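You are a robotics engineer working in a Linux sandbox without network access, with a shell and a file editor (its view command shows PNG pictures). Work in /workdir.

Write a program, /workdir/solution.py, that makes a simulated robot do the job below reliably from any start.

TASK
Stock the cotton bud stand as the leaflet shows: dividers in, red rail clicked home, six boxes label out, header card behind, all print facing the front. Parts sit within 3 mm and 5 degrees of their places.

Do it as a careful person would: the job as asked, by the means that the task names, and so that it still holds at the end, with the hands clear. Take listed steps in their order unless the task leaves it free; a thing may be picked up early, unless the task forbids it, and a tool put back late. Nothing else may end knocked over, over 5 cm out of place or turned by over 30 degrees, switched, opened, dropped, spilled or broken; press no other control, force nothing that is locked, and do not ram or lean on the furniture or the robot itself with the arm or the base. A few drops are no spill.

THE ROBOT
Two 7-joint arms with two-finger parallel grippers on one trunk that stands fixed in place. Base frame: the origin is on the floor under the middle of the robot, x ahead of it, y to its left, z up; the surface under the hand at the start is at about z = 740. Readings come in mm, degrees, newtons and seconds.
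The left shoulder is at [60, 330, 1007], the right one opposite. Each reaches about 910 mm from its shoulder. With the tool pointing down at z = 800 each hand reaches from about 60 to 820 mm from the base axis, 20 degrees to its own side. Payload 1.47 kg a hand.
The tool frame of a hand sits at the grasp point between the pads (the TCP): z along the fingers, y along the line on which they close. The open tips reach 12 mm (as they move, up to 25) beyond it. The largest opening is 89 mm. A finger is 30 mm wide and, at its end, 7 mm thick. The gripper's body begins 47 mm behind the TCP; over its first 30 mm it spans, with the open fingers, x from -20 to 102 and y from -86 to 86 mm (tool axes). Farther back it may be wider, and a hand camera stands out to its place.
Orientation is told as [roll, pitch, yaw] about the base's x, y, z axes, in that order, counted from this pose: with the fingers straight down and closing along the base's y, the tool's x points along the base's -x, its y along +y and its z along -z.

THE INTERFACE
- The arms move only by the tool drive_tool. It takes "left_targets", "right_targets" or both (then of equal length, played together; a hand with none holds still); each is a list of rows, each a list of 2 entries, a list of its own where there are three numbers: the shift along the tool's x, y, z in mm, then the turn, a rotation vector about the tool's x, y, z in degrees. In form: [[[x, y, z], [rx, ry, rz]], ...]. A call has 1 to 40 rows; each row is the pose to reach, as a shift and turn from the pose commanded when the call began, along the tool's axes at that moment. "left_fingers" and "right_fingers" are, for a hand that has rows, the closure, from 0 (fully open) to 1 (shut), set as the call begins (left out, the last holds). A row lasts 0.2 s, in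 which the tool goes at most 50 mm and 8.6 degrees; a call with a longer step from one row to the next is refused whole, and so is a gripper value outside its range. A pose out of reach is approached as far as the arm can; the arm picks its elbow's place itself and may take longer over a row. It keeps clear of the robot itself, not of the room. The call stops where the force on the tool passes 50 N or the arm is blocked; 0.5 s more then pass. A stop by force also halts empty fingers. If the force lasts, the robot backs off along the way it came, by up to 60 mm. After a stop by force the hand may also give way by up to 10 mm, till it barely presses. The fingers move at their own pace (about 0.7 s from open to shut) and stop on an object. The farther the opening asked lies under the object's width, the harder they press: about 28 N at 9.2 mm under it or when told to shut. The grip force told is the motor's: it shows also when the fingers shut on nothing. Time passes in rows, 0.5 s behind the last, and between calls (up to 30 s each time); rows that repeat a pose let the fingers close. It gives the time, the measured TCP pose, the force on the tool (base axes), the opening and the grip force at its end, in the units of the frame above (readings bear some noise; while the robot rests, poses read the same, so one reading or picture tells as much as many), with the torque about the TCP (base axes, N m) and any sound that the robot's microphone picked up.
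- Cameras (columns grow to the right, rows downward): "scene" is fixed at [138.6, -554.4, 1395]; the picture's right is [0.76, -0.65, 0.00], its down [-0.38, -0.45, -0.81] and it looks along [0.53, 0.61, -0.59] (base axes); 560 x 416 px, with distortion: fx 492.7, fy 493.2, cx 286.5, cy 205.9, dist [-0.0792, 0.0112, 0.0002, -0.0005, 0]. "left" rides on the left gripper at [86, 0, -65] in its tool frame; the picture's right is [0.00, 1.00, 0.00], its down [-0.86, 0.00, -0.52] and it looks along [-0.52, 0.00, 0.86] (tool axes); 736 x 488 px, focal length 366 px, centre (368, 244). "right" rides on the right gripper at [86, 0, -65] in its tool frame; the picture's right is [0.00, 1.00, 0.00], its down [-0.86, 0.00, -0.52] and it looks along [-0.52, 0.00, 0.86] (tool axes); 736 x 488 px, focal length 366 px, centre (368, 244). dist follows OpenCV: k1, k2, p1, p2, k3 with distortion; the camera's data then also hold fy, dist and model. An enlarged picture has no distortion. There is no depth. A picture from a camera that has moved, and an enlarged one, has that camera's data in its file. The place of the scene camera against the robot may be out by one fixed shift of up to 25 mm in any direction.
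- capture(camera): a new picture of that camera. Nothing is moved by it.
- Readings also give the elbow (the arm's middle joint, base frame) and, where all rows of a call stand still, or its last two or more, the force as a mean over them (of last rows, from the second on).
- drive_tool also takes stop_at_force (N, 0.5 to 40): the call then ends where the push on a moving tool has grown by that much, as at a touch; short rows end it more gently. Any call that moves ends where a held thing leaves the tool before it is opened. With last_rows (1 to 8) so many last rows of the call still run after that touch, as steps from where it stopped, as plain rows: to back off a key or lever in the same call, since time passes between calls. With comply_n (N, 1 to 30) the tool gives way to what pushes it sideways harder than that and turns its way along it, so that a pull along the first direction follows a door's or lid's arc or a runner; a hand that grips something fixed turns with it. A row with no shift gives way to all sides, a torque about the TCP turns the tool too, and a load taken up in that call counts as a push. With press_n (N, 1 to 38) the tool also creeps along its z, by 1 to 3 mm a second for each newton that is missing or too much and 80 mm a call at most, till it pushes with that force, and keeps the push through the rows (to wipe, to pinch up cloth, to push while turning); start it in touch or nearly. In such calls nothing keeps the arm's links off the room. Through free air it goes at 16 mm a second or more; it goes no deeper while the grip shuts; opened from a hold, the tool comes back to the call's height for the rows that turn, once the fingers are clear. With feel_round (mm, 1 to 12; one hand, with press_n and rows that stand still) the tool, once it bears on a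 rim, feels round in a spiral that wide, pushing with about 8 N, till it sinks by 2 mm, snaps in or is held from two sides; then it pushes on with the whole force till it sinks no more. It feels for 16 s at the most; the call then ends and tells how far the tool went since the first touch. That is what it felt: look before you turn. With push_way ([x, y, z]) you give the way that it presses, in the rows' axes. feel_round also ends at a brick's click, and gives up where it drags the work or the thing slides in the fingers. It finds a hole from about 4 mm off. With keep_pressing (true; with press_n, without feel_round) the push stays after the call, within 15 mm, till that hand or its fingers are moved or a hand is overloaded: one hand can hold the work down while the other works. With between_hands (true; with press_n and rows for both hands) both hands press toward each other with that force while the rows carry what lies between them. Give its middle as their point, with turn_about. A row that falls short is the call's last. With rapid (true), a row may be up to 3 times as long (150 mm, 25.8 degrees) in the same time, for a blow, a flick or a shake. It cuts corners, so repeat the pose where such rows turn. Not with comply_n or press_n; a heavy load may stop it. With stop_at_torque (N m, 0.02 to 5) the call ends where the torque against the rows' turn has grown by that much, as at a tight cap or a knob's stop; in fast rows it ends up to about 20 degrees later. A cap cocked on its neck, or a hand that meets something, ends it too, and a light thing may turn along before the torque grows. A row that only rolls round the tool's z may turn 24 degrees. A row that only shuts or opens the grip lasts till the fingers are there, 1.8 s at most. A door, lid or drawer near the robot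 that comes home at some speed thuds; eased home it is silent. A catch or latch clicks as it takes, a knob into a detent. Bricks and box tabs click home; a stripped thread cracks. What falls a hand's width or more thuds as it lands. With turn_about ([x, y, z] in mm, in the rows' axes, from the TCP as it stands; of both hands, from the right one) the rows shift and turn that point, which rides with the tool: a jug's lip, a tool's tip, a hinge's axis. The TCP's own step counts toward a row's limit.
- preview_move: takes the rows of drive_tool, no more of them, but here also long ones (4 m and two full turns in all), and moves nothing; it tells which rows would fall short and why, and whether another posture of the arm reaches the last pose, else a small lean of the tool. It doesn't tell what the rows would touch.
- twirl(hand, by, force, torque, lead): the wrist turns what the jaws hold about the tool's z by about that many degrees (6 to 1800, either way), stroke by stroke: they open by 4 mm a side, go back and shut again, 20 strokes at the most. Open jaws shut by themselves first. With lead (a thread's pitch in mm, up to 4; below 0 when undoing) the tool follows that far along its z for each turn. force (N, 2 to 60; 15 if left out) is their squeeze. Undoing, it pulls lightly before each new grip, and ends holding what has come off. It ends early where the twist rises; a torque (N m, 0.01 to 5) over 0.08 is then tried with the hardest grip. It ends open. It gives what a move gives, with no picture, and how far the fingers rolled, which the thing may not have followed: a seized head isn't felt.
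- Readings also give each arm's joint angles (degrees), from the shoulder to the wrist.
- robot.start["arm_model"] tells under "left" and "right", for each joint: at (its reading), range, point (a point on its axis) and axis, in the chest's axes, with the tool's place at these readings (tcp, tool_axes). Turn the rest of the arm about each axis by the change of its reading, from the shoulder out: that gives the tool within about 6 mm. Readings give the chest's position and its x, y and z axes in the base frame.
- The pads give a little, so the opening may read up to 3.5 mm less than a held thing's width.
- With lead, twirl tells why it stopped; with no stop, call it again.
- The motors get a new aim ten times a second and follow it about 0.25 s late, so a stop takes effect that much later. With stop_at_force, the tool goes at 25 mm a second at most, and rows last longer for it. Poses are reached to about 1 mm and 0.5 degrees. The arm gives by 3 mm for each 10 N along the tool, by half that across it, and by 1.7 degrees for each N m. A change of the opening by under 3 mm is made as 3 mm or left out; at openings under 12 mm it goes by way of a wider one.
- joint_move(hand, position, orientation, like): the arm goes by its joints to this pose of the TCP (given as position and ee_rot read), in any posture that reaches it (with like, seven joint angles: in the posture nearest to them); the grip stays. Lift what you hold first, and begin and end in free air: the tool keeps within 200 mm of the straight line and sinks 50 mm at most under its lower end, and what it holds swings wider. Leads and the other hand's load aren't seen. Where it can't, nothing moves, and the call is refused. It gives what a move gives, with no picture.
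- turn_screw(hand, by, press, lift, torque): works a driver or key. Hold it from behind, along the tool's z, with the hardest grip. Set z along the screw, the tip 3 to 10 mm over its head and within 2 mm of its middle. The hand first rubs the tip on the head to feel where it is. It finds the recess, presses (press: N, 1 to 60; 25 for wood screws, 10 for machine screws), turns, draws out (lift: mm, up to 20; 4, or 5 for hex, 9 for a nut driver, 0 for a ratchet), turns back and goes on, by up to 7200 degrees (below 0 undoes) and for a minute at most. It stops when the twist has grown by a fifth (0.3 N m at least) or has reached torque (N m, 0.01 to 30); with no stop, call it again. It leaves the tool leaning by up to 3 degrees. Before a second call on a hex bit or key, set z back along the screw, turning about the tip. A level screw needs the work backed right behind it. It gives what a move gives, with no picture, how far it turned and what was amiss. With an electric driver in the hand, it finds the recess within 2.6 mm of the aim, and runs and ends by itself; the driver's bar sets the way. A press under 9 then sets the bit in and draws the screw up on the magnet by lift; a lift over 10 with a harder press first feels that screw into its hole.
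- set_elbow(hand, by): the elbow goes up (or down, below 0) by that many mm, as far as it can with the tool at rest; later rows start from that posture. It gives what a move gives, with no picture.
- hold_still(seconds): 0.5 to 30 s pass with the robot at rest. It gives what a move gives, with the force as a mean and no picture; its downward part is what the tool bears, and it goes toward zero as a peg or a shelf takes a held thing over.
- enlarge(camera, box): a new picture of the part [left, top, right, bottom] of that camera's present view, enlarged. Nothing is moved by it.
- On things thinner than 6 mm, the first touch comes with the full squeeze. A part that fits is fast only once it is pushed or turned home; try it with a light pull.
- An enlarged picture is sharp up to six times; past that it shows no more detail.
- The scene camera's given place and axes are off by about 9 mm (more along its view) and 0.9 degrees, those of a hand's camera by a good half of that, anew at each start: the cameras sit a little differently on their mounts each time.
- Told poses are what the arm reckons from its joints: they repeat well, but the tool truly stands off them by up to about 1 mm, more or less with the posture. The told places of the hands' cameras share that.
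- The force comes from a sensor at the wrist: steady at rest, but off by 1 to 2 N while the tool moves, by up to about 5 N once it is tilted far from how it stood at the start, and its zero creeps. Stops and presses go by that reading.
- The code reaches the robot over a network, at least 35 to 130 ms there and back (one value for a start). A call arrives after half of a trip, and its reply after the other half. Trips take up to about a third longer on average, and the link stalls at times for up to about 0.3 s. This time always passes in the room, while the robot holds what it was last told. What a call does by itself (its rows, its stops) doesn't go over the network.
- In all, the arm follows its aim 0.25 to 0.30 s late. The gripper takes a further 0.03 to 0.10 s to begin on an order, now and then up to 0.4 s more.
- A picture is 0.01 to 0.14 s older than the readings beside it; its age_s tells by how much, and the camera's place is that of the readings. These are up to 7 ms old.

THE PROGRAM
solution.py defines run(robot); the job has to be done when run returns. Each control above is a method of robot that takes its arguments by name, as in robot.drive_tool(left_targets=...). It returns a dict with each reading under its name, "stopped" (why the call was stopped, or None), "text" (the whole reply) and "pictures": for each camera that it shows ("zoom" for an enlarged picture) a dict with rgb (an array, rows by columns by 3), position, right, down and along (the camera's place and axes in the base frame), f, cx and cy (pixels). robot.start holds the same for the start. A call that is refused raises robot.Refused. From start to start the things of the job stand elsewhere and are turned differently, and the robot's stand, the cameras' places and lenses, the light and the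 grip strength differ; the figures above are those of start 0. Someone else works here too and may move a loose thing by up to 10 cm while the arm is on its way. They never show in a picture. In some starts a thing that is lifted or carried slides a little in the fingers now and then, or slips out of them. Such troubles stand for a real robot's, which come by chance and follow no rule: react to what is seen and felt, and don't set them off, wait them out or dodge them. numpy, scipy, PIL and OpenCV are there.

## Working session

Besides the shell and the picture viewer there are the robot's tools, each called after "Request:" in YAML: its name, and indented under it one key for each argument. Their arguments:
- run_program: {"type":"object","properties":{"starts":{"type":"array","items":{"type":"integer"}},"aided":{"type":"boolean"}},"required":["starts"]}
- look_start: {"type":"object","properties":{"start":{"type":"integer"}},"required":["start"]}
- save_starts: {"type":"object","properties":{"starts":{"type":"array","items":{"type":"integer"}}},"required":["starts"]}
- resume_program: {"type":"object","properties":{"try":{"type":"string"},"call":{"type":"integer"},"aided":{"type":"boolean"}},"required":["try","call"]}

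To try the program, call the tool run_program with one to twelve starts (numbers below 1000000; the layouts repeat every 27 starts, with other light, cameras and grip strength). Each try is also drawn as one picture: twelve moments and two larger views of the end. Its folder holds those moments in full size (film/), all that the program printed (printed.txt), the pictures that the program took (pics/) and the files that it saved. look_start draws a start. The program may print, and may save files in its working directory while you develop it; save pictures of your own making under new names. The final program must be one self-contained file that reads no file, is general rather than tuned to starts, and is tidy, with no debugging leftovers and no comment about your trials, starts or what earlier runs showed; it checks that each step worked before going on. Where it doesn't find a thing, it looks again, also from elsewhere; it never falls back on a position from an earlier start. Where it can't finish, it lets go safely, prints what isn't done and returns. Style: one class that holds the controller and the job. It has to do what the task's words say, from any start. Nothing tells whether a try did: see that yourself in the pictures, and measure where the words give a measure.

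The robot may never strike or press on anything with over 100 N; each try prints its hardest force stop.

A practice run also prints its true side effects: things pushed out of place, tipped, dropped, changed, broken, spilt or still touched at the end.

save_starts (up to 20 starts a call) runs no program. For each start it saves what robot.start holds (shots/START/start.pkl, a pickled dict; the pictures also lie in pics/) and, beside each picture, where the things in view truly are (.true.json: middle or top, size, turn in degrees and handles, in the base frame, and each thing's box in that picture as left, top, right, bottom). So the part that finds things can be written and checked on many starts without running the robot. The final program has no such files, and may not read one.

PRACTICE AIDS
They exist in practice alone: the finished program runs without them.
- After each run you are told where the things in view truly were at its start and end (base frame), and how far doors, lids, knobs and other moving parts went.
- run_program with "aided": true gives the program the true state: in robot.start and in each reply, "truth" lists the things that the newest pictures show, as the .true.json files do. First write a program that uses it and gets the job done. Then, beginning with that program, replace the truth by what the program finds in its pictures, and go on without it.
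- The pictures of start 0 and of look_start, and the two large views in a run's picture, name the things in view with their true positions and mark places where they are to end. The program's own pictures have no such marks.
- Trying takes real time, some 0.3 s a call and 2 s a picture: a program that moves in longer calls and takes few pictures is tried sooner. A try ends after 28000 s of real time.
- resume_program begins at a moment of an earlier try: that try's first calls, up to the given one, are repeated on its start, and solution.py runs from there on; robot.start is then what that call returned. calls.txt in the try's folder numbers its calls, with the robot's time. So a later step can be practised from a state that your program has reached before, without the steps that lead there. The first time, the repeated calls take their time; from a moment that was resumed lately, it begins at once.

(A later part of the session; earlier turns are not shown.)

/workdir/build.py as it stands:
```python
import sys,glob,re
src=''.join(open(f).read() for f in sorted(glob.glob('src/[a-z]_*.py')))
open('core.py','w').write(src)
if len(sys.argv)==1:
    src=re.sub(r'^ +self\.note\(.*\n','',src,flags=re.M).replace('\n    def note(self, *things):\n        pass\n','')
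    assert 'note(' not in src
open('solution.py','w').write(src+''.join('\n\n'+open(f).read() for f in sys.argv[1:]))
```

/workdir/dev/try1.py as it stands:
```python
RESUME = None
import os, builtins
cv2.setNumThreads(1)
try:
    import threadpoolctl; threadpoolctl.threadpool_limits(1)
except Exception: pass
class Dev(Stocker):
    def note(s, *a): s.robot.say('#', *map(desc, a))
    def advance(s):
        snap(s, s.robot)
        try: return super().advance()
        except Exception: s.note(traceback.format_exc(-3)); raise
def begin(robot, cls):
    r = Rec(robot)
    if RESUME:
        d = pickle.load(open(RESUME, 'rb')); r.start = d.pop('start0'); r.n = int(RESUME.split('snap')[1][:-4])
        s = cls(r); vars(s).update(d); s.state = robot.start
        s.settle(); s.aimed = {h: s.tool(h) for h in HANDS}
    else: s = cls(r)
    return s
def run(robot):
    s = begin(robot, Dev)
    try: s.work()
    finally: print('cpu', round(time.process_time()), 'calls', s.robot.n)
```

```bash
cd /workdir && cat lg.sh; for f in $(grep -l "did not get through" runs/06[0-9]_*/printed.txt); do d=$(dirname $f); echo "=== $d"; [ -f $d/log.txt ] && grep -n -B7 -m1 "did not get through" $d/log.txt | cut -c1-330; done; grep -n "def travel" -A48 solution.py
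```

```text
#!/bin/bash
# lg.sh run from to : compact log
grep -v -E 'hold_still|capture|enlarge' runs/$1/log.txt | awk -v a=${2:-0} -v b=${3:-99999} '$1>=a && $1<=b' | sed -E 's/ q \[[^]]*\]//; s/drive_tool/dr/; s/joint_move/jm/; s/  +/ /g; s/\[ /[/g; s/the force on the tool changed.*/TOUCH/' | cut -c1-${W:-230}
=== runs/069_start195
443-  File "solution.py", line 1553, in lift
444-    self.move(hand, lifted, pace=5, touch=15 if plan.part.astray else None)
445-    ~~~~~~~~~^^^^^^^^^^^^^^^^^^^^^^^^^^^^^^^^^^^^^^^^^^^^^^^^^^^^^^^^^^^^^^
446-  File "solution.py", line 507, in move
447-    self.glide(hand, between(self.aimed[hand], goal, pace, min(pace / 2, 7.0)), touch, opening)
448-    ~~~~~~~~~~^^^^^^^^^^^^^^^^^^^^^^^^^^^^^^^^^^^^^^^^^^^^^^^^^^^^^^^^^^^^^^^^^^^^^^^^^^^^^^^^^
449-  File "solution.py", line 503, in glide
450:    raise RuntimeError(f'the {hand} hand did not get through')
628:    def traveller(self, hand):
629-        """A hand as it is about to set out: its pose, its posture, and its bulk with that of its load."""
630-        load = [(self.held.part.model, inv(self.held.grasp.tool))] if self.holds(hand) else []
631-        return Record(hand=hand, pose=self.tool(hand), joints=self.joints(hand), loaded=bool(load),
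632-                      bulk=joined([(gripper(self.opening(hand)), np.eye(4))] + load))
633-
634-    def sweep(self, hand, first, last, straight=False):
635-        """The tool's poses between two postures: by the joints, or straight and turning about the vertical."""
636-        shares = np.linspace(0, 1, int(np.abs(last - first).max() / 0.06) + 2)
637-        tools = [self.forward(hand, first + share * (last - first))[0] for share in shares]
638-        if not straight:
639-            return tools
640-        spin = sum(to_step(b @ inv(a))[5] for a, b in zip(tools, tools[1:]))
641-        tilt, way = to_step(inv(turn(Z, spin) @ tools[0]) @ tools[-1])[3:], (tools[-1] - tools[0])[:3, 3]
642-        shares = np.linspace(0, 1, int(max(np.linalg.norm(way) / 20, (abs(spin) + np.linalg.norm(tilt)) / 6)) + 2)
643-        return [shift(*way * t) @ turn(Z, spin * t, tools[0][:3, 3]) @ tools[0] @ turn(tilt, t) for t in shares]
644-
645-    def traverse(self, traveller, first, last, around, sag):
646-        """The tool's poses on a free way between two postures, or None; a load goes straight if it can."""
647-        hand = traveller.hand
648-        for straight in (True, False) if traveller.loaded else (False,):
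649-            tools = self.sweep(hand, first, last, straight)
650-            order = np.argsort((np.arange(len(tools)) + 2) % 5, kind='stable')
651-            if any(not in_free_air(traveller.bulk, tools[i], around, 17, sag) for i in order):
652-                continue
653-            if traveller.loaded:
654-                end = self.follow(hand, first, tools, around)
655-                if end is not None and np.abs(end - last).max() < 1.5:
656-                    return tools
657-            elif all(self.arm_clear(hand, joints, around) for joints in np.linspace(first, last, 12)):
658-                return tools
659-        return None
660-
661-    def exits(self, hand, pose, mover, around, sag):
662-        """Ways from a pose out into free air that need no turning, the cheapest first."""
663-        along = unit(np.cross(pose[:3, 1], Z) + 1e-3 * pose[:3, 2] * (1, 1, 0))
664-        axes = np.array([30 * along, 30 * np.cross(Z, along), 16 * Z])
665-        room, farthest = clearance(mover, [pose], around, 80), max(self.stretch(hand, pose), WRIST_REACH)
666-        least = min(room - np.clip(room / 2, 0.6, 1.5), 8)
667-        queue, done, ends = [(0.0, (0, 0, 0), None, [pose, pose])], set(), []
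668-        while queue and queue[0][0] < 420:
669-            cost, cell, _, way = heapq.heappop(queue)
670-            if cell in done or cost and self.stretch(hand, way[-1]) > farthest:
671-                continue
672-            room = clearance(mover, between(*way[-2:], 12 if least > 2 else 5, 5), around, 20)
673-            if room < least:
674-                continue
675-            done.add(cell)
676-            end = way[-1][:3, 3]
--
718:    def travel(self, hand, goal, posture):
719-        """Takes a hand and its load to a pose; failing a direct route, it goes home first, and then the other hand."""
720-        if max(gap(self.tool(hand), goal)) < 2:
721-            return
722-        self.failed.append((hand, goal))
723-        for next_ in (hand, OTHER[hand], None):
724-            trip = self.traveller(hand), goal, posture, self.obstacles(hand)
725-            route = self.holds(hand) and self.route(*trip, sag=18) or self.route(*trip)
726-            if route:
727-                self.pass_along(hand, route)
728-                self.failed.pop()
729-                return
730-            if next_ == hand or next_ and not self.holds(next_):
731-                self.go_home(next_)
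732-        raise RuntimeError(f'the {hand} hand has no free route')
733-
734-    def failures(self, hand, tools):
735-        """How often, in the present step, a hand has failed to get to a pose like each of these."""
736-        return sum((np.linalg.norm(tools[..., :3, 3] - pose[:3, 3], axis=-1) < 70)
737-                   & ((tools[..., :3, :3] * pose[:3, :3]).sum((-1, -2)) > 2.8)
738-                   for which, pose in self.failed if which == hand)
739-
740-    def pass_along(self, hand, route):
741-        for pose in route.out.way[1:]:
742-            self.move(hand, pose, pace=12, touch=5)
743-        first, last, end = route.out.joints, route.into.joints, route.into.way[-1]
744-        if self.holds(hand):
745-            self.glide(hand, through([self.aimed[hand]] + route.tools[1:-1] + [end], 25, 7))
746-        else:
747-            turns = np.abs(last - first) * (1, 1, 1, 1, 1, 1, 0.4)
748-            for joints in np.linspace(first, last, int(turns.max()) + 2)[1:]:
749-                self.swing(hand, end if np.allclose(joints, last) else self.forward(hand, joints)[0], joints)
750-        for pose in route.into.way[-2::-1]:
751-            self.move(hand, pose, pace=12, touch=5)
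752-
753-    def swing(self, hand, pose, joints):
754-        """Goes to a pose by the joints, or in rows along the same way where that is refused."""
755-        try:
756-            self.call('joint_move', {hand: pose}, hand=hand, position=pose[:3, 3].tolist(),
757-                      orientation=roll_pitch_yaw(pose).tolist(), like=np.degrees(joints).tolist())
758-        except self.robot.Refused:
759-            tools = [self.aimed[hand]] + self.sweep(hand, self.joints(hand), joints)[1:-1] + [pose]
760-            self.glide(hand, through(tools, 45, 8))
761-        if self.state['stopped'] or not self.is_at(hand, pose):
762-            raise RuntimeError(f'the {hand} hand did not get through')
763-
764-    def home(self, hand):
765-        pose = shift(400, 330 * SIDE[hand], TABLE + 420) @ turn(Z, 180) @ frame(*TOOL_DOWN, 0 * X)
766-        return pose, next(self.postures(hand, pose))
```

```bash
cd /workdir && sed -n 418,436p runs/069_start195/log.txt | cut -c1-420; echo; for n in 070_start205 071_start219 071_start222; do echo == $n; awk '{c[$4]++} END{for(k in c) printf "%s:%d ",k,c[k]; print ""}' runs/$n/calls.txt; done; grep -l "did not get through" runs/0[4-7]*/printed.txt | wc -l; ls -d runs/0[4-7]* | wc -l
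```

```text
345   drive_tool right t 677.9 [608.5, 214.3, 842.2] [9.2, 22.2, -92.5] q [27, 58, 28, 62, -20, 41, -35] F [-0.2, 0.2, 0.2] w 57.1 0.1  
346   drive_tool right t 680.1 [601.4, 200.2, 877.4] [9.2, 22.2, -92.5] q [24, 52, 30, 68, -19, 42, -35] F [-0.2, 0.4, 0.1] w 57.1 0.0  
347   hold_still 
348   capture right
349   enlarge left
349 # stand 14 [stand [653.  107.4 740.9] [  0.3   0.1 -96.1] s=0.73 n=1064] [-0.4   1.23 -0.03 -0.   -0.07  0.17]
349 # check [box 5 [620.1 225.8 759.6] [  0.1   0.  -96.3] s=0.86 n=358] [ 0.92 -1.51  0.77 -0.15 -0.03 -0.13] 2.91
349 # plan box 2 left 5.62 34 43 [  8.92   0.    65.44 180.     0.     0.  ]
350   drive_tool right t 697.7 [571.3, 203.6, 893.4] [9.2, 22.2, -92.5] q [24, 47, 30, 76, -19, 40, -32] F [-0.3, 0.2, 0.2] w 57.1 0.1  
351   joint_move right t 700.4 [567.6, 17.3, 997.0] [-17.3, 4.2, 157.1] q [21, 15, 13, 98, 4, 50, 53] F [-0.3, 0.4, 0.2] w 57.1 0.0  
352   joint_move right t 702.9 [491.5, -143.0, 1082.9] [11.3, -25.2, 42.5] q [11, -15, 3, 121, 26, 60, 139] F [0.0, 0.4, 0.1] w 57.1 0.1  
353   drive_tool right t 704.6 [491.5, -143.0, 1082.8] [11.3, -25.1, 42.6] q [11, -15, 3, 121, 26, 60, 138] F [-0.1, 0.5, 0.2] w 88.7 0.0  
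354   drive_tool left t 706.0 [491.9, 373.6, 1085.7] [-19.4, -22.7, -32.9] q [-19, -9, -2, 111, 29, 82, 117] F [0.3, -1.1, -0.3] w 64.9 0.1  
355   joint_move left t 709.0 [673.3, 389.9, 1006.5] [14.9, 1.7, -153.1] q [-12, 23, 2, 83, 14, 69, 12] F [0.0, -0.6, -0.1] w 64.9 0.1  
356   joint_move left t 711.9 [817.6, 328.2, 873.1] [-15.1, -0.2, 86.8] q [0, 55, 0, 54, 1, 56, -94] F [0.1, -0.7, -0.1] w 64.9 0.1  
357   drive_tool left t 713.1 [817.1, 328.1, 857.4] [-15.1, -0.1, 86.9] q [0, 56, 0, 55, 1, 54, -94] F [0.0, -0.8, 0.1] w 64.9 0.0  
358   hold_still 
359   capture left
359 # close look [box 2 [831.8 336.3 740.4] [ -0.   -0.  -92.9] s=0.90 n=190]

== 070_start205
drive_tool:255 joint_move:55 capture:58 hold_still:58 enlarge:33 
== 071_start219
drive_tool:229 joint_move:66 capture:60 hold_still:61 enlarge:31 
== 071_start222
drive_tool:258 joint_move:57 capture:61 hold_still:61 enlarge:33 
19
178
```

```bash
cd /workdir && sed -n 437,441p runs/069_start195/log.txt | cut -c1-520; sed -n 451,470p runs/069_start195/log.txt | cut -c1-260; echo; for f in $(grep -l "did not get through" runs/0[5-7]*/printed.txt); do d=$(dirname $f); [ -f $d/log.txt ] && { echo "== $d $(grep -c 'did not get through' $f)"; awk '/^[0-9]+ +(drive_tool|joint_move)/{l=$0} /Traceback/{t=l} /RuntimeError: the .* did not get through/{print t}' $d/log.txt | cut -c1-330 | head -2; }; done
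```

```text
360   drive_tool left t 715.5 [816.0, 328.5, 857.9] [-15.1, -0.1, 86.9] q [0, 55, 0, 56, 1, 53, -94] F [0.0, -1.0, 0.0] w 64.9 0.1  
361   drive_tool left t 718.9 [829.7, 328.1, 806.4] [-15.1, -0.1, 86.9] q [0, 64, 0, 49, 1, 52, -94] F [0.0, -0.8, 0.3] w 64.9 0.0  
362   drive_tool left t 720.6 [830.4, 327.9, 809.0] [-15.3, -0.1, 86.9] q [0, 64, 0, 49, 1, 52, -94] F [0.5, -0.2, 3.2] w 47.9 22.9  
363   drive_tool left t 722.4 [829.9, 327.3, 815.9] [-14.8, 0.2, 87.4] q [0, 64, 0, 47, 1, 54, -93] F [-0.1, -0.8, -0.6] w 43.5 16.1  
364   drive_tool left t 723.5 [830.6, 327.3, 813.6] [-15.3, -0.1, 86.8] q [0, 64, 0, 49, 1, 52, -94] F [-1.1, -1.1, 4.0] w 43.2 15.1  
RuntimeError: the left hand did not get through

365   hold_still 
366   drive_tool left t 728.9 [830.7, 327.1, 875.0] [-15.2, -0.1, 86.9] q [0, 61, 1, 43, 0, 60, -93] F [-0.1, -0.7, -0.6] w 43.2 14.2  
367   joint_move right t 730.4 [642.5, -22.1, 1087.2] [14.8, -32.4, 43.7] q [19, 18, 2, 85, 31, 57, 140] F [-0.3, 0.2, 0.1] w 88.7 0.1  
368   joint_move right t 732.1 [728.9, 110.5, 1006.1] [18.3, -38.8, 44.2] q [26, 51, 1, 49, 36, 53, 141] F [0.1, 0.3, 0.0] w 88.7 0.1  
369   hold_still 
370   capture right
371   capture left
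371 # measured [stand [652.9 107.5 740.9] [  0.3   0.1 -96.1] s=0.98 n=2943] [box 2 [842.5 343.5 802.9] [  7.2   2.7 -92.3] s=0.44 n=301] [-8.32  1.23 -6.12  0.15  2.66  0.43]
371 # measured [stand [652.9 107.5 740.9] [  0.3   0.1 -96.1] s=0.98 n=2943] [box 2 [832.1 304.1 832.6] [  20.7  -56.5 -117.8] s=0.45 n=194] [ 31.48  -3.35  24.42   0.21 -59.35  -8.72]
372   drive_tool left t 747.0 [710.8, 333.6, 969.7] [-15.2, -0.1, 86.9] q [-2, 24, 1, 89, 0, 52, -94] F [0.0, -0.9, -0.4] w 43.2 14.2  
373   drive_tool left t 751.2 [647.3, 276.2, 1001.5] [-15.2, -0.1, 86.8] q [3, 11, 3, 102, -2, 52, -87] F [0.1, -0.7, -0.7] w 43.2 15.1  
374   drive_tool left t 755.7 [357.4, 91.8, 844.0] [-8.1, 0.2, 83.8] q [19, -10, 22, 152, -2, 31, -54] F [-0.2, -0.5, -0.8] w 43.2 14.6  
375   drive_tool left t 757.2 [357.4, 92.2, 828.0] [-8.0, 0.2, 83.8] q [18, -7, 22, 152, -4, 27, -52] F [-0.1, -0.6, -0.7] w 43.2 14.9  
376   drive_tool left t 759.8 [357.9, 92.1, 812.3] [-8.0, 0.1, 83.9] q [18, -4, 22, 152, -7, 24, -50] F [-0.3, -0.6, 0.5] w 43.2 14.2 stopped in row 10 (left hand): the force on the tool changed by as muc 
377   drive_tool left t 761.5 [357.9, 92.1, 812.3] [-8.0, 0.1, 83.9] q [18, -4, 22, 152, -7, 24, -50] F [-0.2, -0.6, 0.1] w 78.5 0.0  
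378   drive_tool left t 764.1 [350.2, 92.7, 861.8] [-8.1, 0.2, 83.9] q [21, -14, 21, 152, 0, 34, -55] F [-0.2, -0.7, 0.1] w 78.5 0.1  
378 # plan box 2 left 3.83 18 43 [  0.     0.    81.44 180.     0.     0.  ]
379   joint_move right t 770.3 [643.1, -18.7, 1085.8] [13.7, -32.3, 44.4] q [20, 18, 1, 85, 30, 56, 140] F [-0.1, 0.6, 0.0] w 88.7 0.1  

== runs/053_start145 3
120   drive_tool left t 243.5 [569.8, 367.3, 902.0] [-0.1, 29.8, -168.9] q [27, 0, -33, 142, -19, 10, 24] F [-0.1, -0.2, -0.3] w 4.0 25.3  
336   drive_tool right t 610.5 [387.3, 7.3, 852.4] [-0.2, -0.3, -94.0] q [29, 10, 17, 126, -4, 45, -37] F [-0.5, 0.4, -0.4] w 42.8 16.5  
== runs/053_start147 2
241   drive_tool left t 428.4 [359.3, 160.1, 802.7] [0.2, 0.3, -96.0] q [10, -6, 20, 154, 3, 31, 112] F [-0.1, 0.0, -0.7] w 42.9 16.8  
347   drive_tool right t 674.6 [355.1, 100.6, 847.1] [-0.2, 29.8, -95.8] q [-17, 28, 65, 137, -30, 9, -15] F [-0.3, 0.0, -0.7] w 42.9 16.8  
== runs/053_start148 1
430   drive_tool right t 781.5 [360.5, 0.0, 814.2] [-0.1, 0.0, 91.9] q [28, 10, 20, 133, -6, 37, 140] F [-1.1, 0.0, 4.6] w 42.8 16.8  
== runs/053_start150 3
436   drive_tool right t 845.9 [359.4, -21.3, 803.1] [-0.1, 0.3, -80.9] q [26, 9, 20, 137, -5, 34, -50] F [0.2, 0.0, -1.4] w 42.8 16.5  
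508   drive_tool right t 1010.8 [740.6, -293.3, 872.7] [0.1, 0.0, -78.2] q [2, 49, 2, 60, -1, 71, -98] F [0.1, 0.0, -1.7] w 42.8 16.7  
== runs/055_start155 1
363   drive_tool left t 691.9 [759.5, 286.6, 859.1] [0.1, -8.0, -109.2] q [0, 62, 2, 39, 6, 81, 71] F [-0.3, -1.0, -0.1] w 64.8 0.1  
== runs/069_start195 1
364   drive_tool left t 723.5 [830.6, 327.3, 813.6] [-15.3, -0.1, 86.8] q [0, 64, 0, 49, 1, 52, -94] F [-1.1, -1.1, 4.0] w 43.2 15.1  
```

```bash
cd /workdir && cp solution.py old/solution_070.py && md5sum solution.py runs/071_start222/solution.py && python build.py dev/rec.py dev/try1.py && wc -l solution.py
```

```text
e5867ee7036b6e43d41541ede7b91c13  solution.py
e5867ee7036b6e43d41541ede7b91c13  runs/071_start222/solution.py
2394 solution.py
```

Request:
run_program:
  starts: [205,219,222]
  aided: true

```text
start 205: the program ran to its end; ended at 779 s after 421 calls; force stops 0; side effects: none; picture: runs/072_start205/film.png
truly, at the start (base frame, mm): cotton bud stand middle [642.0, 100.0, 780.0], turned -90.0 degrees; lane divider middle [543.0, 482.0, 798.0], turned -3.0 degrees; lane divider middle [709.0, -327.0, 798.0], turned 11.0 degrees; header card middle [545.0, 523.0, 841.0], turned -3.0 degrees; new bud box middle [495.0, 381.0, 778.0], turned -78.0 degrees; new bud box middle [593.0, 378.0, 778.0], turned 85.0 degrees; new bud box middle [774.0, 380.0, 778.0], turned -138.0 degrees; new bud box middle [466.0, -148.0, 778.0], turned 77.0 degrees; new bud box middle [563.0, -201.0, 778.0], turned -104.0 degrees; new bud box middle [694.0, -183.0, 778.0], turned -55.0 degrees; price rail middle [457.0, 106.0, 761.0], turned -102.0 degrees; rail rest middle [457.0, 106.0, 747.0], turned -102.0 degrees; almond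 tester middle [520.0, -435.0, 792.0], turned -10.0 degrees; wild fig tester middle [605.0, -425.0, 792.0], turned -78.0 degrees; divider rest middle [709.0, -327.0, 755.0], turned 11.0 degrees; card rest middle [544.0, 502.0, 755.0], turned -3.0 degrees
truly, at the end (base frame, mm): cotton bud stand middle [642.0, 100.0, 780.0], turned -90.0 degrees; lane divider middle [641.0, 157.0, 799.0], turned 0.0 degrees; lane divider middle [641.0, 43.0, 799.0], turned 0.0 degrees; header card middle [712.0, 100.0, 871.0], turned -90.0 degrees; new bud box middle [667.0, 100.0, 844.0], turned -90.0 degrees; new bud box middle [668.0, 215.0, 844.0], turned -90.0 degrees; new bud box middle [597.0, 215.0, 796.0], turned -90.0 degrees; new bud box middle [597.0, -15.0, 796.0], turned -90.0 degrees; new bud box middle [667.0, -15.0, 844.0], turned -90.0 degrees; new bud box middle [599.0, 100.0, 796.0], turned -90.0 degrees; price rail middle [572.0, 100.0, 762.0], turned -90.0 degrees; almond tester middle [520.0, -435.0, 792.0], turned -10.0 degrees; wild fig tester middle [605.0, -425.0, 792.0], turned -78.0 degrees
The stand is stocked.
cpu 97 calls 421

start 219: the program ran to its end; ended at 869 s after 453 calls; force stops 0; side effects: none; picture: runs/072_start219/film.png
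truly, at the start (base frame, mm): cotton bud stand middle [633.0, -50.0, 780.0], turned -89.0 degrees; lane divider middle [685.0, 366.0, 798.0], turned 16.0 degrees; lane divider middle [742.0, -439.0, 798.0], turned -30.0 degrees; header card middle [674.0, 405.0, 841.0], turned 16.0 degrees; new bud box middle [476.0, 215.0, 778.0], turned -83.0 degrees; new bud box middle [563.0, 227.0, 778.0], turned 72.0 degrees; new bud box middle [800.0, 216.0, 778.0], turned 31.0 degrees; new bud box middle [503.0, -302.0, 778.0], turned 64.0 degrees; new bud box middle [606.0, -354.0, 778.0], turned -86.0 degrees; new bud box middle [695.0, -299.0, 778.0], turned -109.0 degrees; price rail middle [459.0, -37.0, 761.0], turned -81.0 degrees; rail rest middle [459.0, -37.0, 747.0], turned -81.0 degrees; card rest middle [680.0, 385.0, 755.0], turned 16.0 degrees
truly, at the end (base frame, mm): cotton bud stand middle [633.0, -50.0, 780.0], turned -89.0 degrees; lane divider middle [630.0, 7.0, 799.0], turned 1.0 degrees; lane divider middle [633.0, -108.0, 799.0], turned 1.0 degrees; header card middle [702.0, -50.0, 871.0], turned -89.0 degrees; new bud box middle [656.0, 65.0, 844.0], turned -89.0 degrees; new bud box middle [588.0, -51.0, 796.0], turned -89.0 degrees; new bud box middle [589.0, -166.0, 796.0], turned -89.0 degrees; new bud box middle [586.0, 64.0, 796.0], turned -89.0 degrees; new bud box middle [659.0, -50.0, 844.0], turned -89.0 degrees; new bud box middle [660.0, -166.0, 844.0], turned -89.0 degrees; price rail middle [563.0, -52.0, 762.0], turned -89.0 degrees
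Setback: not all boxes are to be seen.
The stand is stocked.
cpu 152 calls 453

start 222: the program ran to its end; ended at 834 s after 454 calls; force stops 0; side effects: none; picture: runs/072_start222/film.png
truly, at the start (base frame, mm): cotton bud stand middle [656.0, 108.0, 780.0], turned -97.0 degrees; lane divider middle [524.0, 493.0, 798.0], turned 13.0 degrees; lane divider middle [484.0, -268.0, 798.0], turned 10.0 degrees; header card middle [514.0, 533.0, 841.0], turned 13.0 degrees; new bud box middle [438.0, 358.0, 778.0], turned -96.0 degrees; new bud box middle [521.0, 367.0, 778.0], turned 97.0 degrees; new bud box middle [832.0, 336.0, 778.0], turned -93.0 degrees; new bud box middle [461.0, -156.0, 778.0], turned -162.0 degrees; new bud box middle [615.0, -173.0, 778.0], turned -93.0 degrees; new bud box middle [713.0, -176.0, 778.0], turned 129.0 degrees; price rail middle [494.0, 82.0, 761.0], turned -83.0 degrees; divider rest middle [484.0, -268.0, 755.0], turned 10.0 degrees; rail rest middle [494.0, 82.0, 747.0], turned -83.0 degrees; card rest middle [519.0, 513.0, 755.0], turned 13.0 degrees; almond tester middle [520.0, -435.0, 792.0], turned -10.0 degrees; wild fig tester middle [605.0, -425.0, 792.0], turned -78.0 degrees
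truly, at the end (base frame, mm): cotton bud stand middle [652.0, 107.0, 780.0], turned -96.0 degrees; lane divider middle [656.0, 165.0, 799.0], turned -6.0 degrees; lane divider middle [644.0, 50.0, 799.0], turned -6.0 degrees; header card middle [721.0, 100.0, 871.0], turned -96.0 degrees; new bud box middle [677.0, 104.0, 844.0], turned -95.0 degrees; new bud box middle [688.0, 220.0, 844.0], turned -96.0 degrees; new bud box middle [597.0, -3.0, 796.0], turned -96.0 degrees; new bud box middle [665.0, -9.0, 844.0], turned -96.0 degrees; new bud box middle [618.0, 226.0, 796.0], turned -96.0 degrees; new bud box middle [609.0, 112.0, 796.0], turned -96.0 degrees; price rail middle [582.0, 114.0, 762.0], turned -96.0 degrees; almond tester middle [520.0, -435.0, 792.0], turned -10.0 degrees; divider rest middle [484.0, -268.0, 755.0], turned 10.0 degrees; wild fig tester middle [605.0, -425.0, 792.0], turned -78.0 degrees
Setback: the left hand did not get through.
The stand is stocked.
cpu 122 calls 454
```

```bash
cd /workdir && python build.py && md5sum solution.py; awk '/^[0-9]+ +(drive_tool|joint_move)/{a=b;b=c;c=$0} /RuntimeError: the .* did not get through/{print a;print b;print c}' runs/072_start222/log.txt | cut -c1-300; grep -A14 -m1 "Traceback" runs/072_start222/log.txt | grep File | cut -c1-80; for n in 070_start205 071_start219 071_start222; do echo == $n; awk '{dt=$2-t; if($4=="hold_still" && dt>1.45 && p!="enlarge" && p!="capture") print pp2" | "pp" | "$0" dt="dt; t=$2; pp2=pp; pp=$0; p=$4}' runs/$n/calls.txt; done
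```

```text
e5867ee7036b6e43d41541ede7b91c13  solution.py
363   drive_tool left t 651.9 [830.6, 327.8, 809.0] [15.3, 0.0, -93.3] q [0, 64, 0, 48, 2, 52, 86] F [0.4, 0.7, 3.1] w 48.0 23.2  
364   drive_tool left t 653.6 [829.1, 326.8, 817.0] [14.8, 0.0, -93.0] q [0, 64, -1, 48, 2, 54, 86] F [0.0, 0.1, -0.7] w 44.1 16.1  
365   drive_tool left t 654.9 [831.5, 327.8, 813.9] [15.1, 0.0, -93.5] q [0, 64, 0, 47, 2, 53, 86] F [-0.5, -0.1, 4.6] w 43.5 14.9  
  File "solution.py", line 1553, in lift
  File "solution.py", line 507, in move
  File "solution.py", line 503, in glide
== 070_start205
414 785.5 s drive_tool | 415 786.5 s drive_tool | 416 788.6 s hold_still dt=2.1
== 071_start219
47 67.7 s joint_move | 48 69.1 s joint_move | 49 75.3 s hold_still dt=6.2
227 389.6 s drive_tool | 228 390.6 s drive_tool | 229 392.7 s hold_still dt=2.1
== 071_start222
366 699.2 s drive_tool | 367 700.0 s drive_tool | 368 702.1 s hold_still dt=2.1
375 729.4 s drive_tool | 376 741.0 s drive_tool | 377 743.1 s hold_still dt=2.1
```

```bash
cd /workdir && cat > solution.py <<'EOF'
def run(robot):
    s = robot.start
    print('stopped:', s['stopped'])
    for h in ('left', 'right'):
        print(h, s[h + '_position'], s[h + '_wrist_force'], s[h + '_grip_width'], s[h + '_joint angles'])
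    print(s['text'][:500])
EOF
```

```text
(no output)
```

Request:
resume_program:
  try: "070_start205"
  call: 414
  aided: true

```text
start 205: the program ran to its end; ended at 786 s after 0 calls; force stops 0; side effects: bs header is still touched; picture: runs/073_start205/film.png
truly, at the start (base frame, mm): cotton bud stand middle [642.0, 100.0, 780.0], turned -90.0 degrees; lane divider middle [543.0, 482.0, 798.0], turned -3.0 degrees; lane divider middle [709.0, -327.0, 798.0], turned 11.0 degrees; header card middle [545.0, 523.0, 841.0], turned -3.0 degrees; new bud box middle [495.0, 381.0, 778.0], turned -78.0 degrees; new bud box middle [593.0, 378.0, 778.0], turned 85.0 degrees; new bud box middle [774.0, 380.0, 778.0], turned -138.0 degrees; new bud box middle [466.0, -148.0, 778.0], turned 77.0 degrees; new bud box middle [563.0, -201.0, 778.0], turned -104.0 degrees; new bud box middle [694.0, -183.0, 778.0], turned -55.0 degrees; price rail middle [457.0, 106.0, 761.0], turned -102.0 degrees; rail rest middle [457.0, 106.0, 747.0], turned -102.0 degrees; almond tester middle [520.0, -435.0, 792.0], turned -10.0 degrees; wild fig tester middle [605.0, -425.0, 792.0], turned -78.0 degrees; divider rest middle [709.0, -327.0, 755.0], turned 11.0 degrees; card rest middle [544.0, 502.0, 755.0], turned -3.0 degrees
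truly, at the end (base frame, mm): cotton bud stand middle [642.0, 100.0, 780.0], turned -90.0 degrees; lane divider middle [640.0, 157.0, 799.0], turned 0.0 degrees; lane divider middle [640.0, 43.0, 799.0], turned 0.0 degrees; header card middle [711.0, 99.0, 904.0], turned -89.0 degrees; new bud box middle [667.0, 100.0, 844.0], turned -90.0 degrees; new bud box middle [668.0, 216.0, 844.0], turned -90.0 degrees; new bud box middle [599.0, 215.0, 796.0], turned -90.0 degrees; new bud box middle [597.0, -15.0, 796.0], turned -90.0 degrees; new bud box middle [668.0, -15.0, 844.0], turned -90.0 degrees; new bud box middle [597.0, 100.0, 796.0], turned -90.0 degrees; price rail middle [572.0, 100.0, 762.0], turned -90.0 degrees; leaflet middle [902.0, -33.0, 873.0], turned -93.0 degrees; rail rest middle [457.0, 106.0, 747.0], turned -102.0 degrees; almond tester middle [520.0, -435.0, 792.0], turned -10.0 degrees; wild fig tester middle [605.0, -425.0, 792.0], turned -78.0 degrees; divider rest middle [709.0, -326.0, 755.0], turned 11.0 degrees
stopped: None
left [711.8, 106.8, 982.8] [0.3, 0.2, -1.3] 4.2 [2.6, 43.4, 16.1, 57.7, 12.8, 74.6, 101.6]
right [483.9, -151.8, 1079.0] [-0.3, -1.2, 0.3] 88.9 [13.4, -17.1, 0.1, 123.0, 25.3, 59.8, 138.4]
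time_s: 785.5
left_position: [711.8, 106.8, 982.8]
left_ee_rot: [-0.4, -24.1, -89.3]
left_wrist_force: [0.3, 0.2, -1.3]
left_ft_torque: [-0.12, 0.02, -0.04]
left_grip_width: 4.2
left_grip_force: 25.4
left_joint angles: [2.6, 43.4, 16.1, 57.7, 12.8, 74.6, 101.6]
left_elbow: [297.0, 304.8, 1185.0]
right_position: [483.9, -151.8, 1079.0]
right_ee_rot: [11.0, -25.0, 42.5]
right_wrist_force: [-0.3, -1.2, 0.3]
right_ft_torque: [0.13, -0.01, 0.02]
right_grip_width: 88.9
right_grip_force: 0.0
right_join
```

Request:
resume_program:
  try: "071_start219"
  call: 227
  aided: true

```text
start 219: the program ran to its end; ended at 390 s after 0 calls; force stops 0; side effects: bs buds5 is still touched; picture: runs/074_start219/film.png
truly, at the start (base frame, mm): cotton bud stand middle [633.0, -50.0, 780.0], turned -89.0 degrees; lane divider middle [685.0, 366.0, 798.0], turned 16.0 degrees; lane divider middle [742.0, -439.0, 798.0], turned -30.0 degrees; header card middle [674.0, 405.0, 841.0], turned 16.0 degrees; new bud box middle [476.0, 215.0, 778.0], turned -83.0 degrees; new bud box middle [563.0, 227.0, 778.0], turned 72.0 degrees; new bud box middle [800.0, 216.0, 778.0], turned 31.0 degrees; new bud box middle [503.0, -302.0, 778.0], turned 64.0 degrees; new bud box middle [606.0, -354.0, 778.0], turned -86.0 degrees; new bud box middle [695.0, -299.0, 778.0], turned -109.0 degrees; price rail middle [459.0, -37.0, 761.0], turned -81.0 degrees; rail rest middle [459.0, -37.0, 747.0], turned -81.0 degrees; card rest middle [680.0, 385.0, 755.0], turned 16.0 degrees
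truly, at the end (base frame, mm): cotton bud stand middle [633.0, -50.0, 780.0], turned -89.0 degrees; lane divider middle [631.0, 7.0, 799.0], turned 1.0 degrees; lane divider middle [633.0, -108.0, 798.0], turned 1.0 degrees; header card middle [754.0, 428.0, 863.0], turned 16.0 degrees; new bud box middle [476.0, 215.0, 778.0], turned -83.0 degrees; new bud box middle [563.0, 227.0, 778.0], turned 72.0 degrees; new bud box middle [800.0, 216.0, 778.0], turned 31.0 degrees; new bud box middle [503.0, -302.0, 778.0], turned 64.0 degrees; new bud box middle [606.0, -354.0, 778.0], turned -86.0 degrees; new bud box middle [658.0, -71.0, 888.0], turned -89.0 degrees; price rail middle [563.0, -52.0, 762.0], turned -89.0 degrees; leaflet middle [871.0, -62.0, 873.0], turned -89.0 degrees; rail rest middle [459.0, -37.0, 747.0], turned -81.0 degrees; divider rest middle [742.0, -439.0, 755.0], turned -30.0 degrees; card rest middle [680.0, 384.0, 755.0], turned 16.0 degrees
stopped: stopped in row 2 (right hand): the force on the tool changed by as much as was asked; the commanded pose now lies on the row's line, as far along as the tool got
left [474.0, 195.3, 1083.4] [-0.6, -0.2, 0.1] 88.8 [4.6, -20.0, 1.5, 124.2, 27.9, 65.2, 133.4]
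right [657.8, -69.8, 943.8] [0.0, 0.0, 0.7] 42.7 [18.2, 39.1, 8.9, 65.8, -6.4, 75.4, -64.1]
time_s: 389.6
left_position: [474.0, 195.3, 1083.4]
left_ee_rot: [-13.1, -24.7, -40.2]
left_wrist_force: [-0.6, -0.2, 0.1]
left_ft_torque: [0.03, -0.05, 0.04]
left_grip_width: 88.8
left_grip_force: 0.1
left_joint angles: [4.6, -20.0, 1.5, 124.2, 27.9, 65.2, 133.4]
left_elbow: [9.0, 332.9, 1300.1]
right_position: [657.8, -69.8, 943.8]
right_ee_rot: [0.3, -0.5, -89.1]
right_wrist_force: [0.0, 0.0, 0.7]
right_ft_torque: [-0.04, 0.0, -0.01]
right_grip_width: 42.7
right_grip_force: 16.3
right_joint a
```

Request:
resume_program:
  try: "071_start222"
  call: 375
  aided: true

```text
start 222: the program ran to its end; ended at 729 s after 0 calls; force stops 0; side effects: bs buds2 is still touched; picture: runs/075_start222/film.png
truly, at the start (base frame, mm): cotton bud stand middle [656.0, 108.0, 780.0], turned -97.0 degrees; lane divider middle [524.0, 493.0, 798.0], turned 13.0 degrees; lane divider middle [484.0, -268.0, 798.0], turned 10.0 degrees; header card middle [514.0, 533.0, 841.0], turned 13.0 degrees; new bud box middle [438.0, 358.0, 778.0], turned -96.0 degrees; new bud box middle [521.0, 367.0, 778.0], turned 97.0 degrees; new bud box middle [832.0, 336.0, 778.0], turned -93.0 degrees; new bud box middle [461.0, -156.0, 778.0], turned -162.0 degrees; new bud box middle [615.0, -173.0, 778.0], turned -93.0 degrees; new bud box middle [713.0, -176.0, 778.0], turned 129.0 degrees; price rail middle [494.0, 82.0, 761.0], turned -83.0 degrees; divider rest middle [484.0, -268.0, 755.0], turned 10.0 degrees; rail rest middle [494.0, 82.0, 747.0], turned -83.0 degrees; card rest middle [519.0, 513.0, 755.0], turned 13.0 degrees; almond tester middle [520.0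, -435.0, 792.0], turned -10.0 degrees; wild fig tester middle [605.0, -425.0, 792.0], turned -78.0 degrees
truly, at the end (base frame, mm): cotton bud stand middle [653.0, 107.0, 780.0], turned -96.0 degrees; lane divider middle [657.0, 164.0, 799.0], turned -6.0 degrees; lane divider middle [646.0, 51.0, 799.0], turned -6.0 degrees; header card middle [596.0, 552.0, 863.0], turned 13.0 degrees; new bud box middle [677.0, 104.0, 844.0], turned -96.0 degrees; new bud box middle [689.0, 219.0, 844.0], turned -96.0 degrees; new bud box middle [571.0, 380.0, 835.0], turned -93.0 degrees; new bud box middle [666.0, -9.0, 844.0], turned -96.0 degrees; new bud box middle [608.0, 112.0, 796.0], turned -96.0 degrees; new bud box middle [619.0, 226.0, 796.0], turned -96.0 degrees; price rail middle [583.0, 114.0, 762.0], turned -96.0 degrees; card rest middle [519.0, 511.0, 755.0], turned 13.0 degrees; leaflet middle [897.0, 19.0, 873.0], turned -88.0 degrees; rail rest middle [494.0, 82.0, 747.0], turned -83.0 degrees; small cream carton middle [500.0, 780.0, 785.0], turned -177.0 degrees; large wash carton middle [400.0, 778.0, 807.0], turned -96.0 degrees
stopped: None
left [562.8, 371.5, 866.6] [0.2, 0.3, -0.8] 44.1 [-2.2, 6.2, -2.9, 132.8, 5.1, 26.1, 78.0]
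right [732.5, 165.4, 991.6] [0.3, -0.3, 0.7] 88.8 [33.6, 53.3, 2.6, 51.3, 12.1, 35.2, 121.4]
time_s: 729.4
left_position: [562.8, 371.5, 866.6]
left_ee_rot: [15.2, 0.1, -92.7]
left_wrist_force: [0.2, 0.3, -0.8]
left_ft_torque: [-0.04, 0.03, -0.03]
left_grip_width: 44.1
left_grip_force: 14.7
left_joint angles: [-2.2, 6.2, -2.9, 132.8, 5.1, 26.1, 78.0]
left_elbow: [143.1, 335.8, 1293.1]
right_position: [732.5, 165.4, 991.6]
right_ee_rot: [-28.6, -31.8, 94.0]
right_wrist_force: [0.3, -0.3, 0.7]
right_ft_torque: [0.0, 0.07, 0.03]
right_grip_width: 88.8
right_grip_force: 0.0
right_joint angl
```

```bash
cd /workdir && python build.py && md5sum solution.py old/solution_070.py
```

```text
e5867ee7036b6e43d41541ede7b91c13  solution.py
e5867ee7036b6e43d41541ede7b91c13  old/solution_070.py
```

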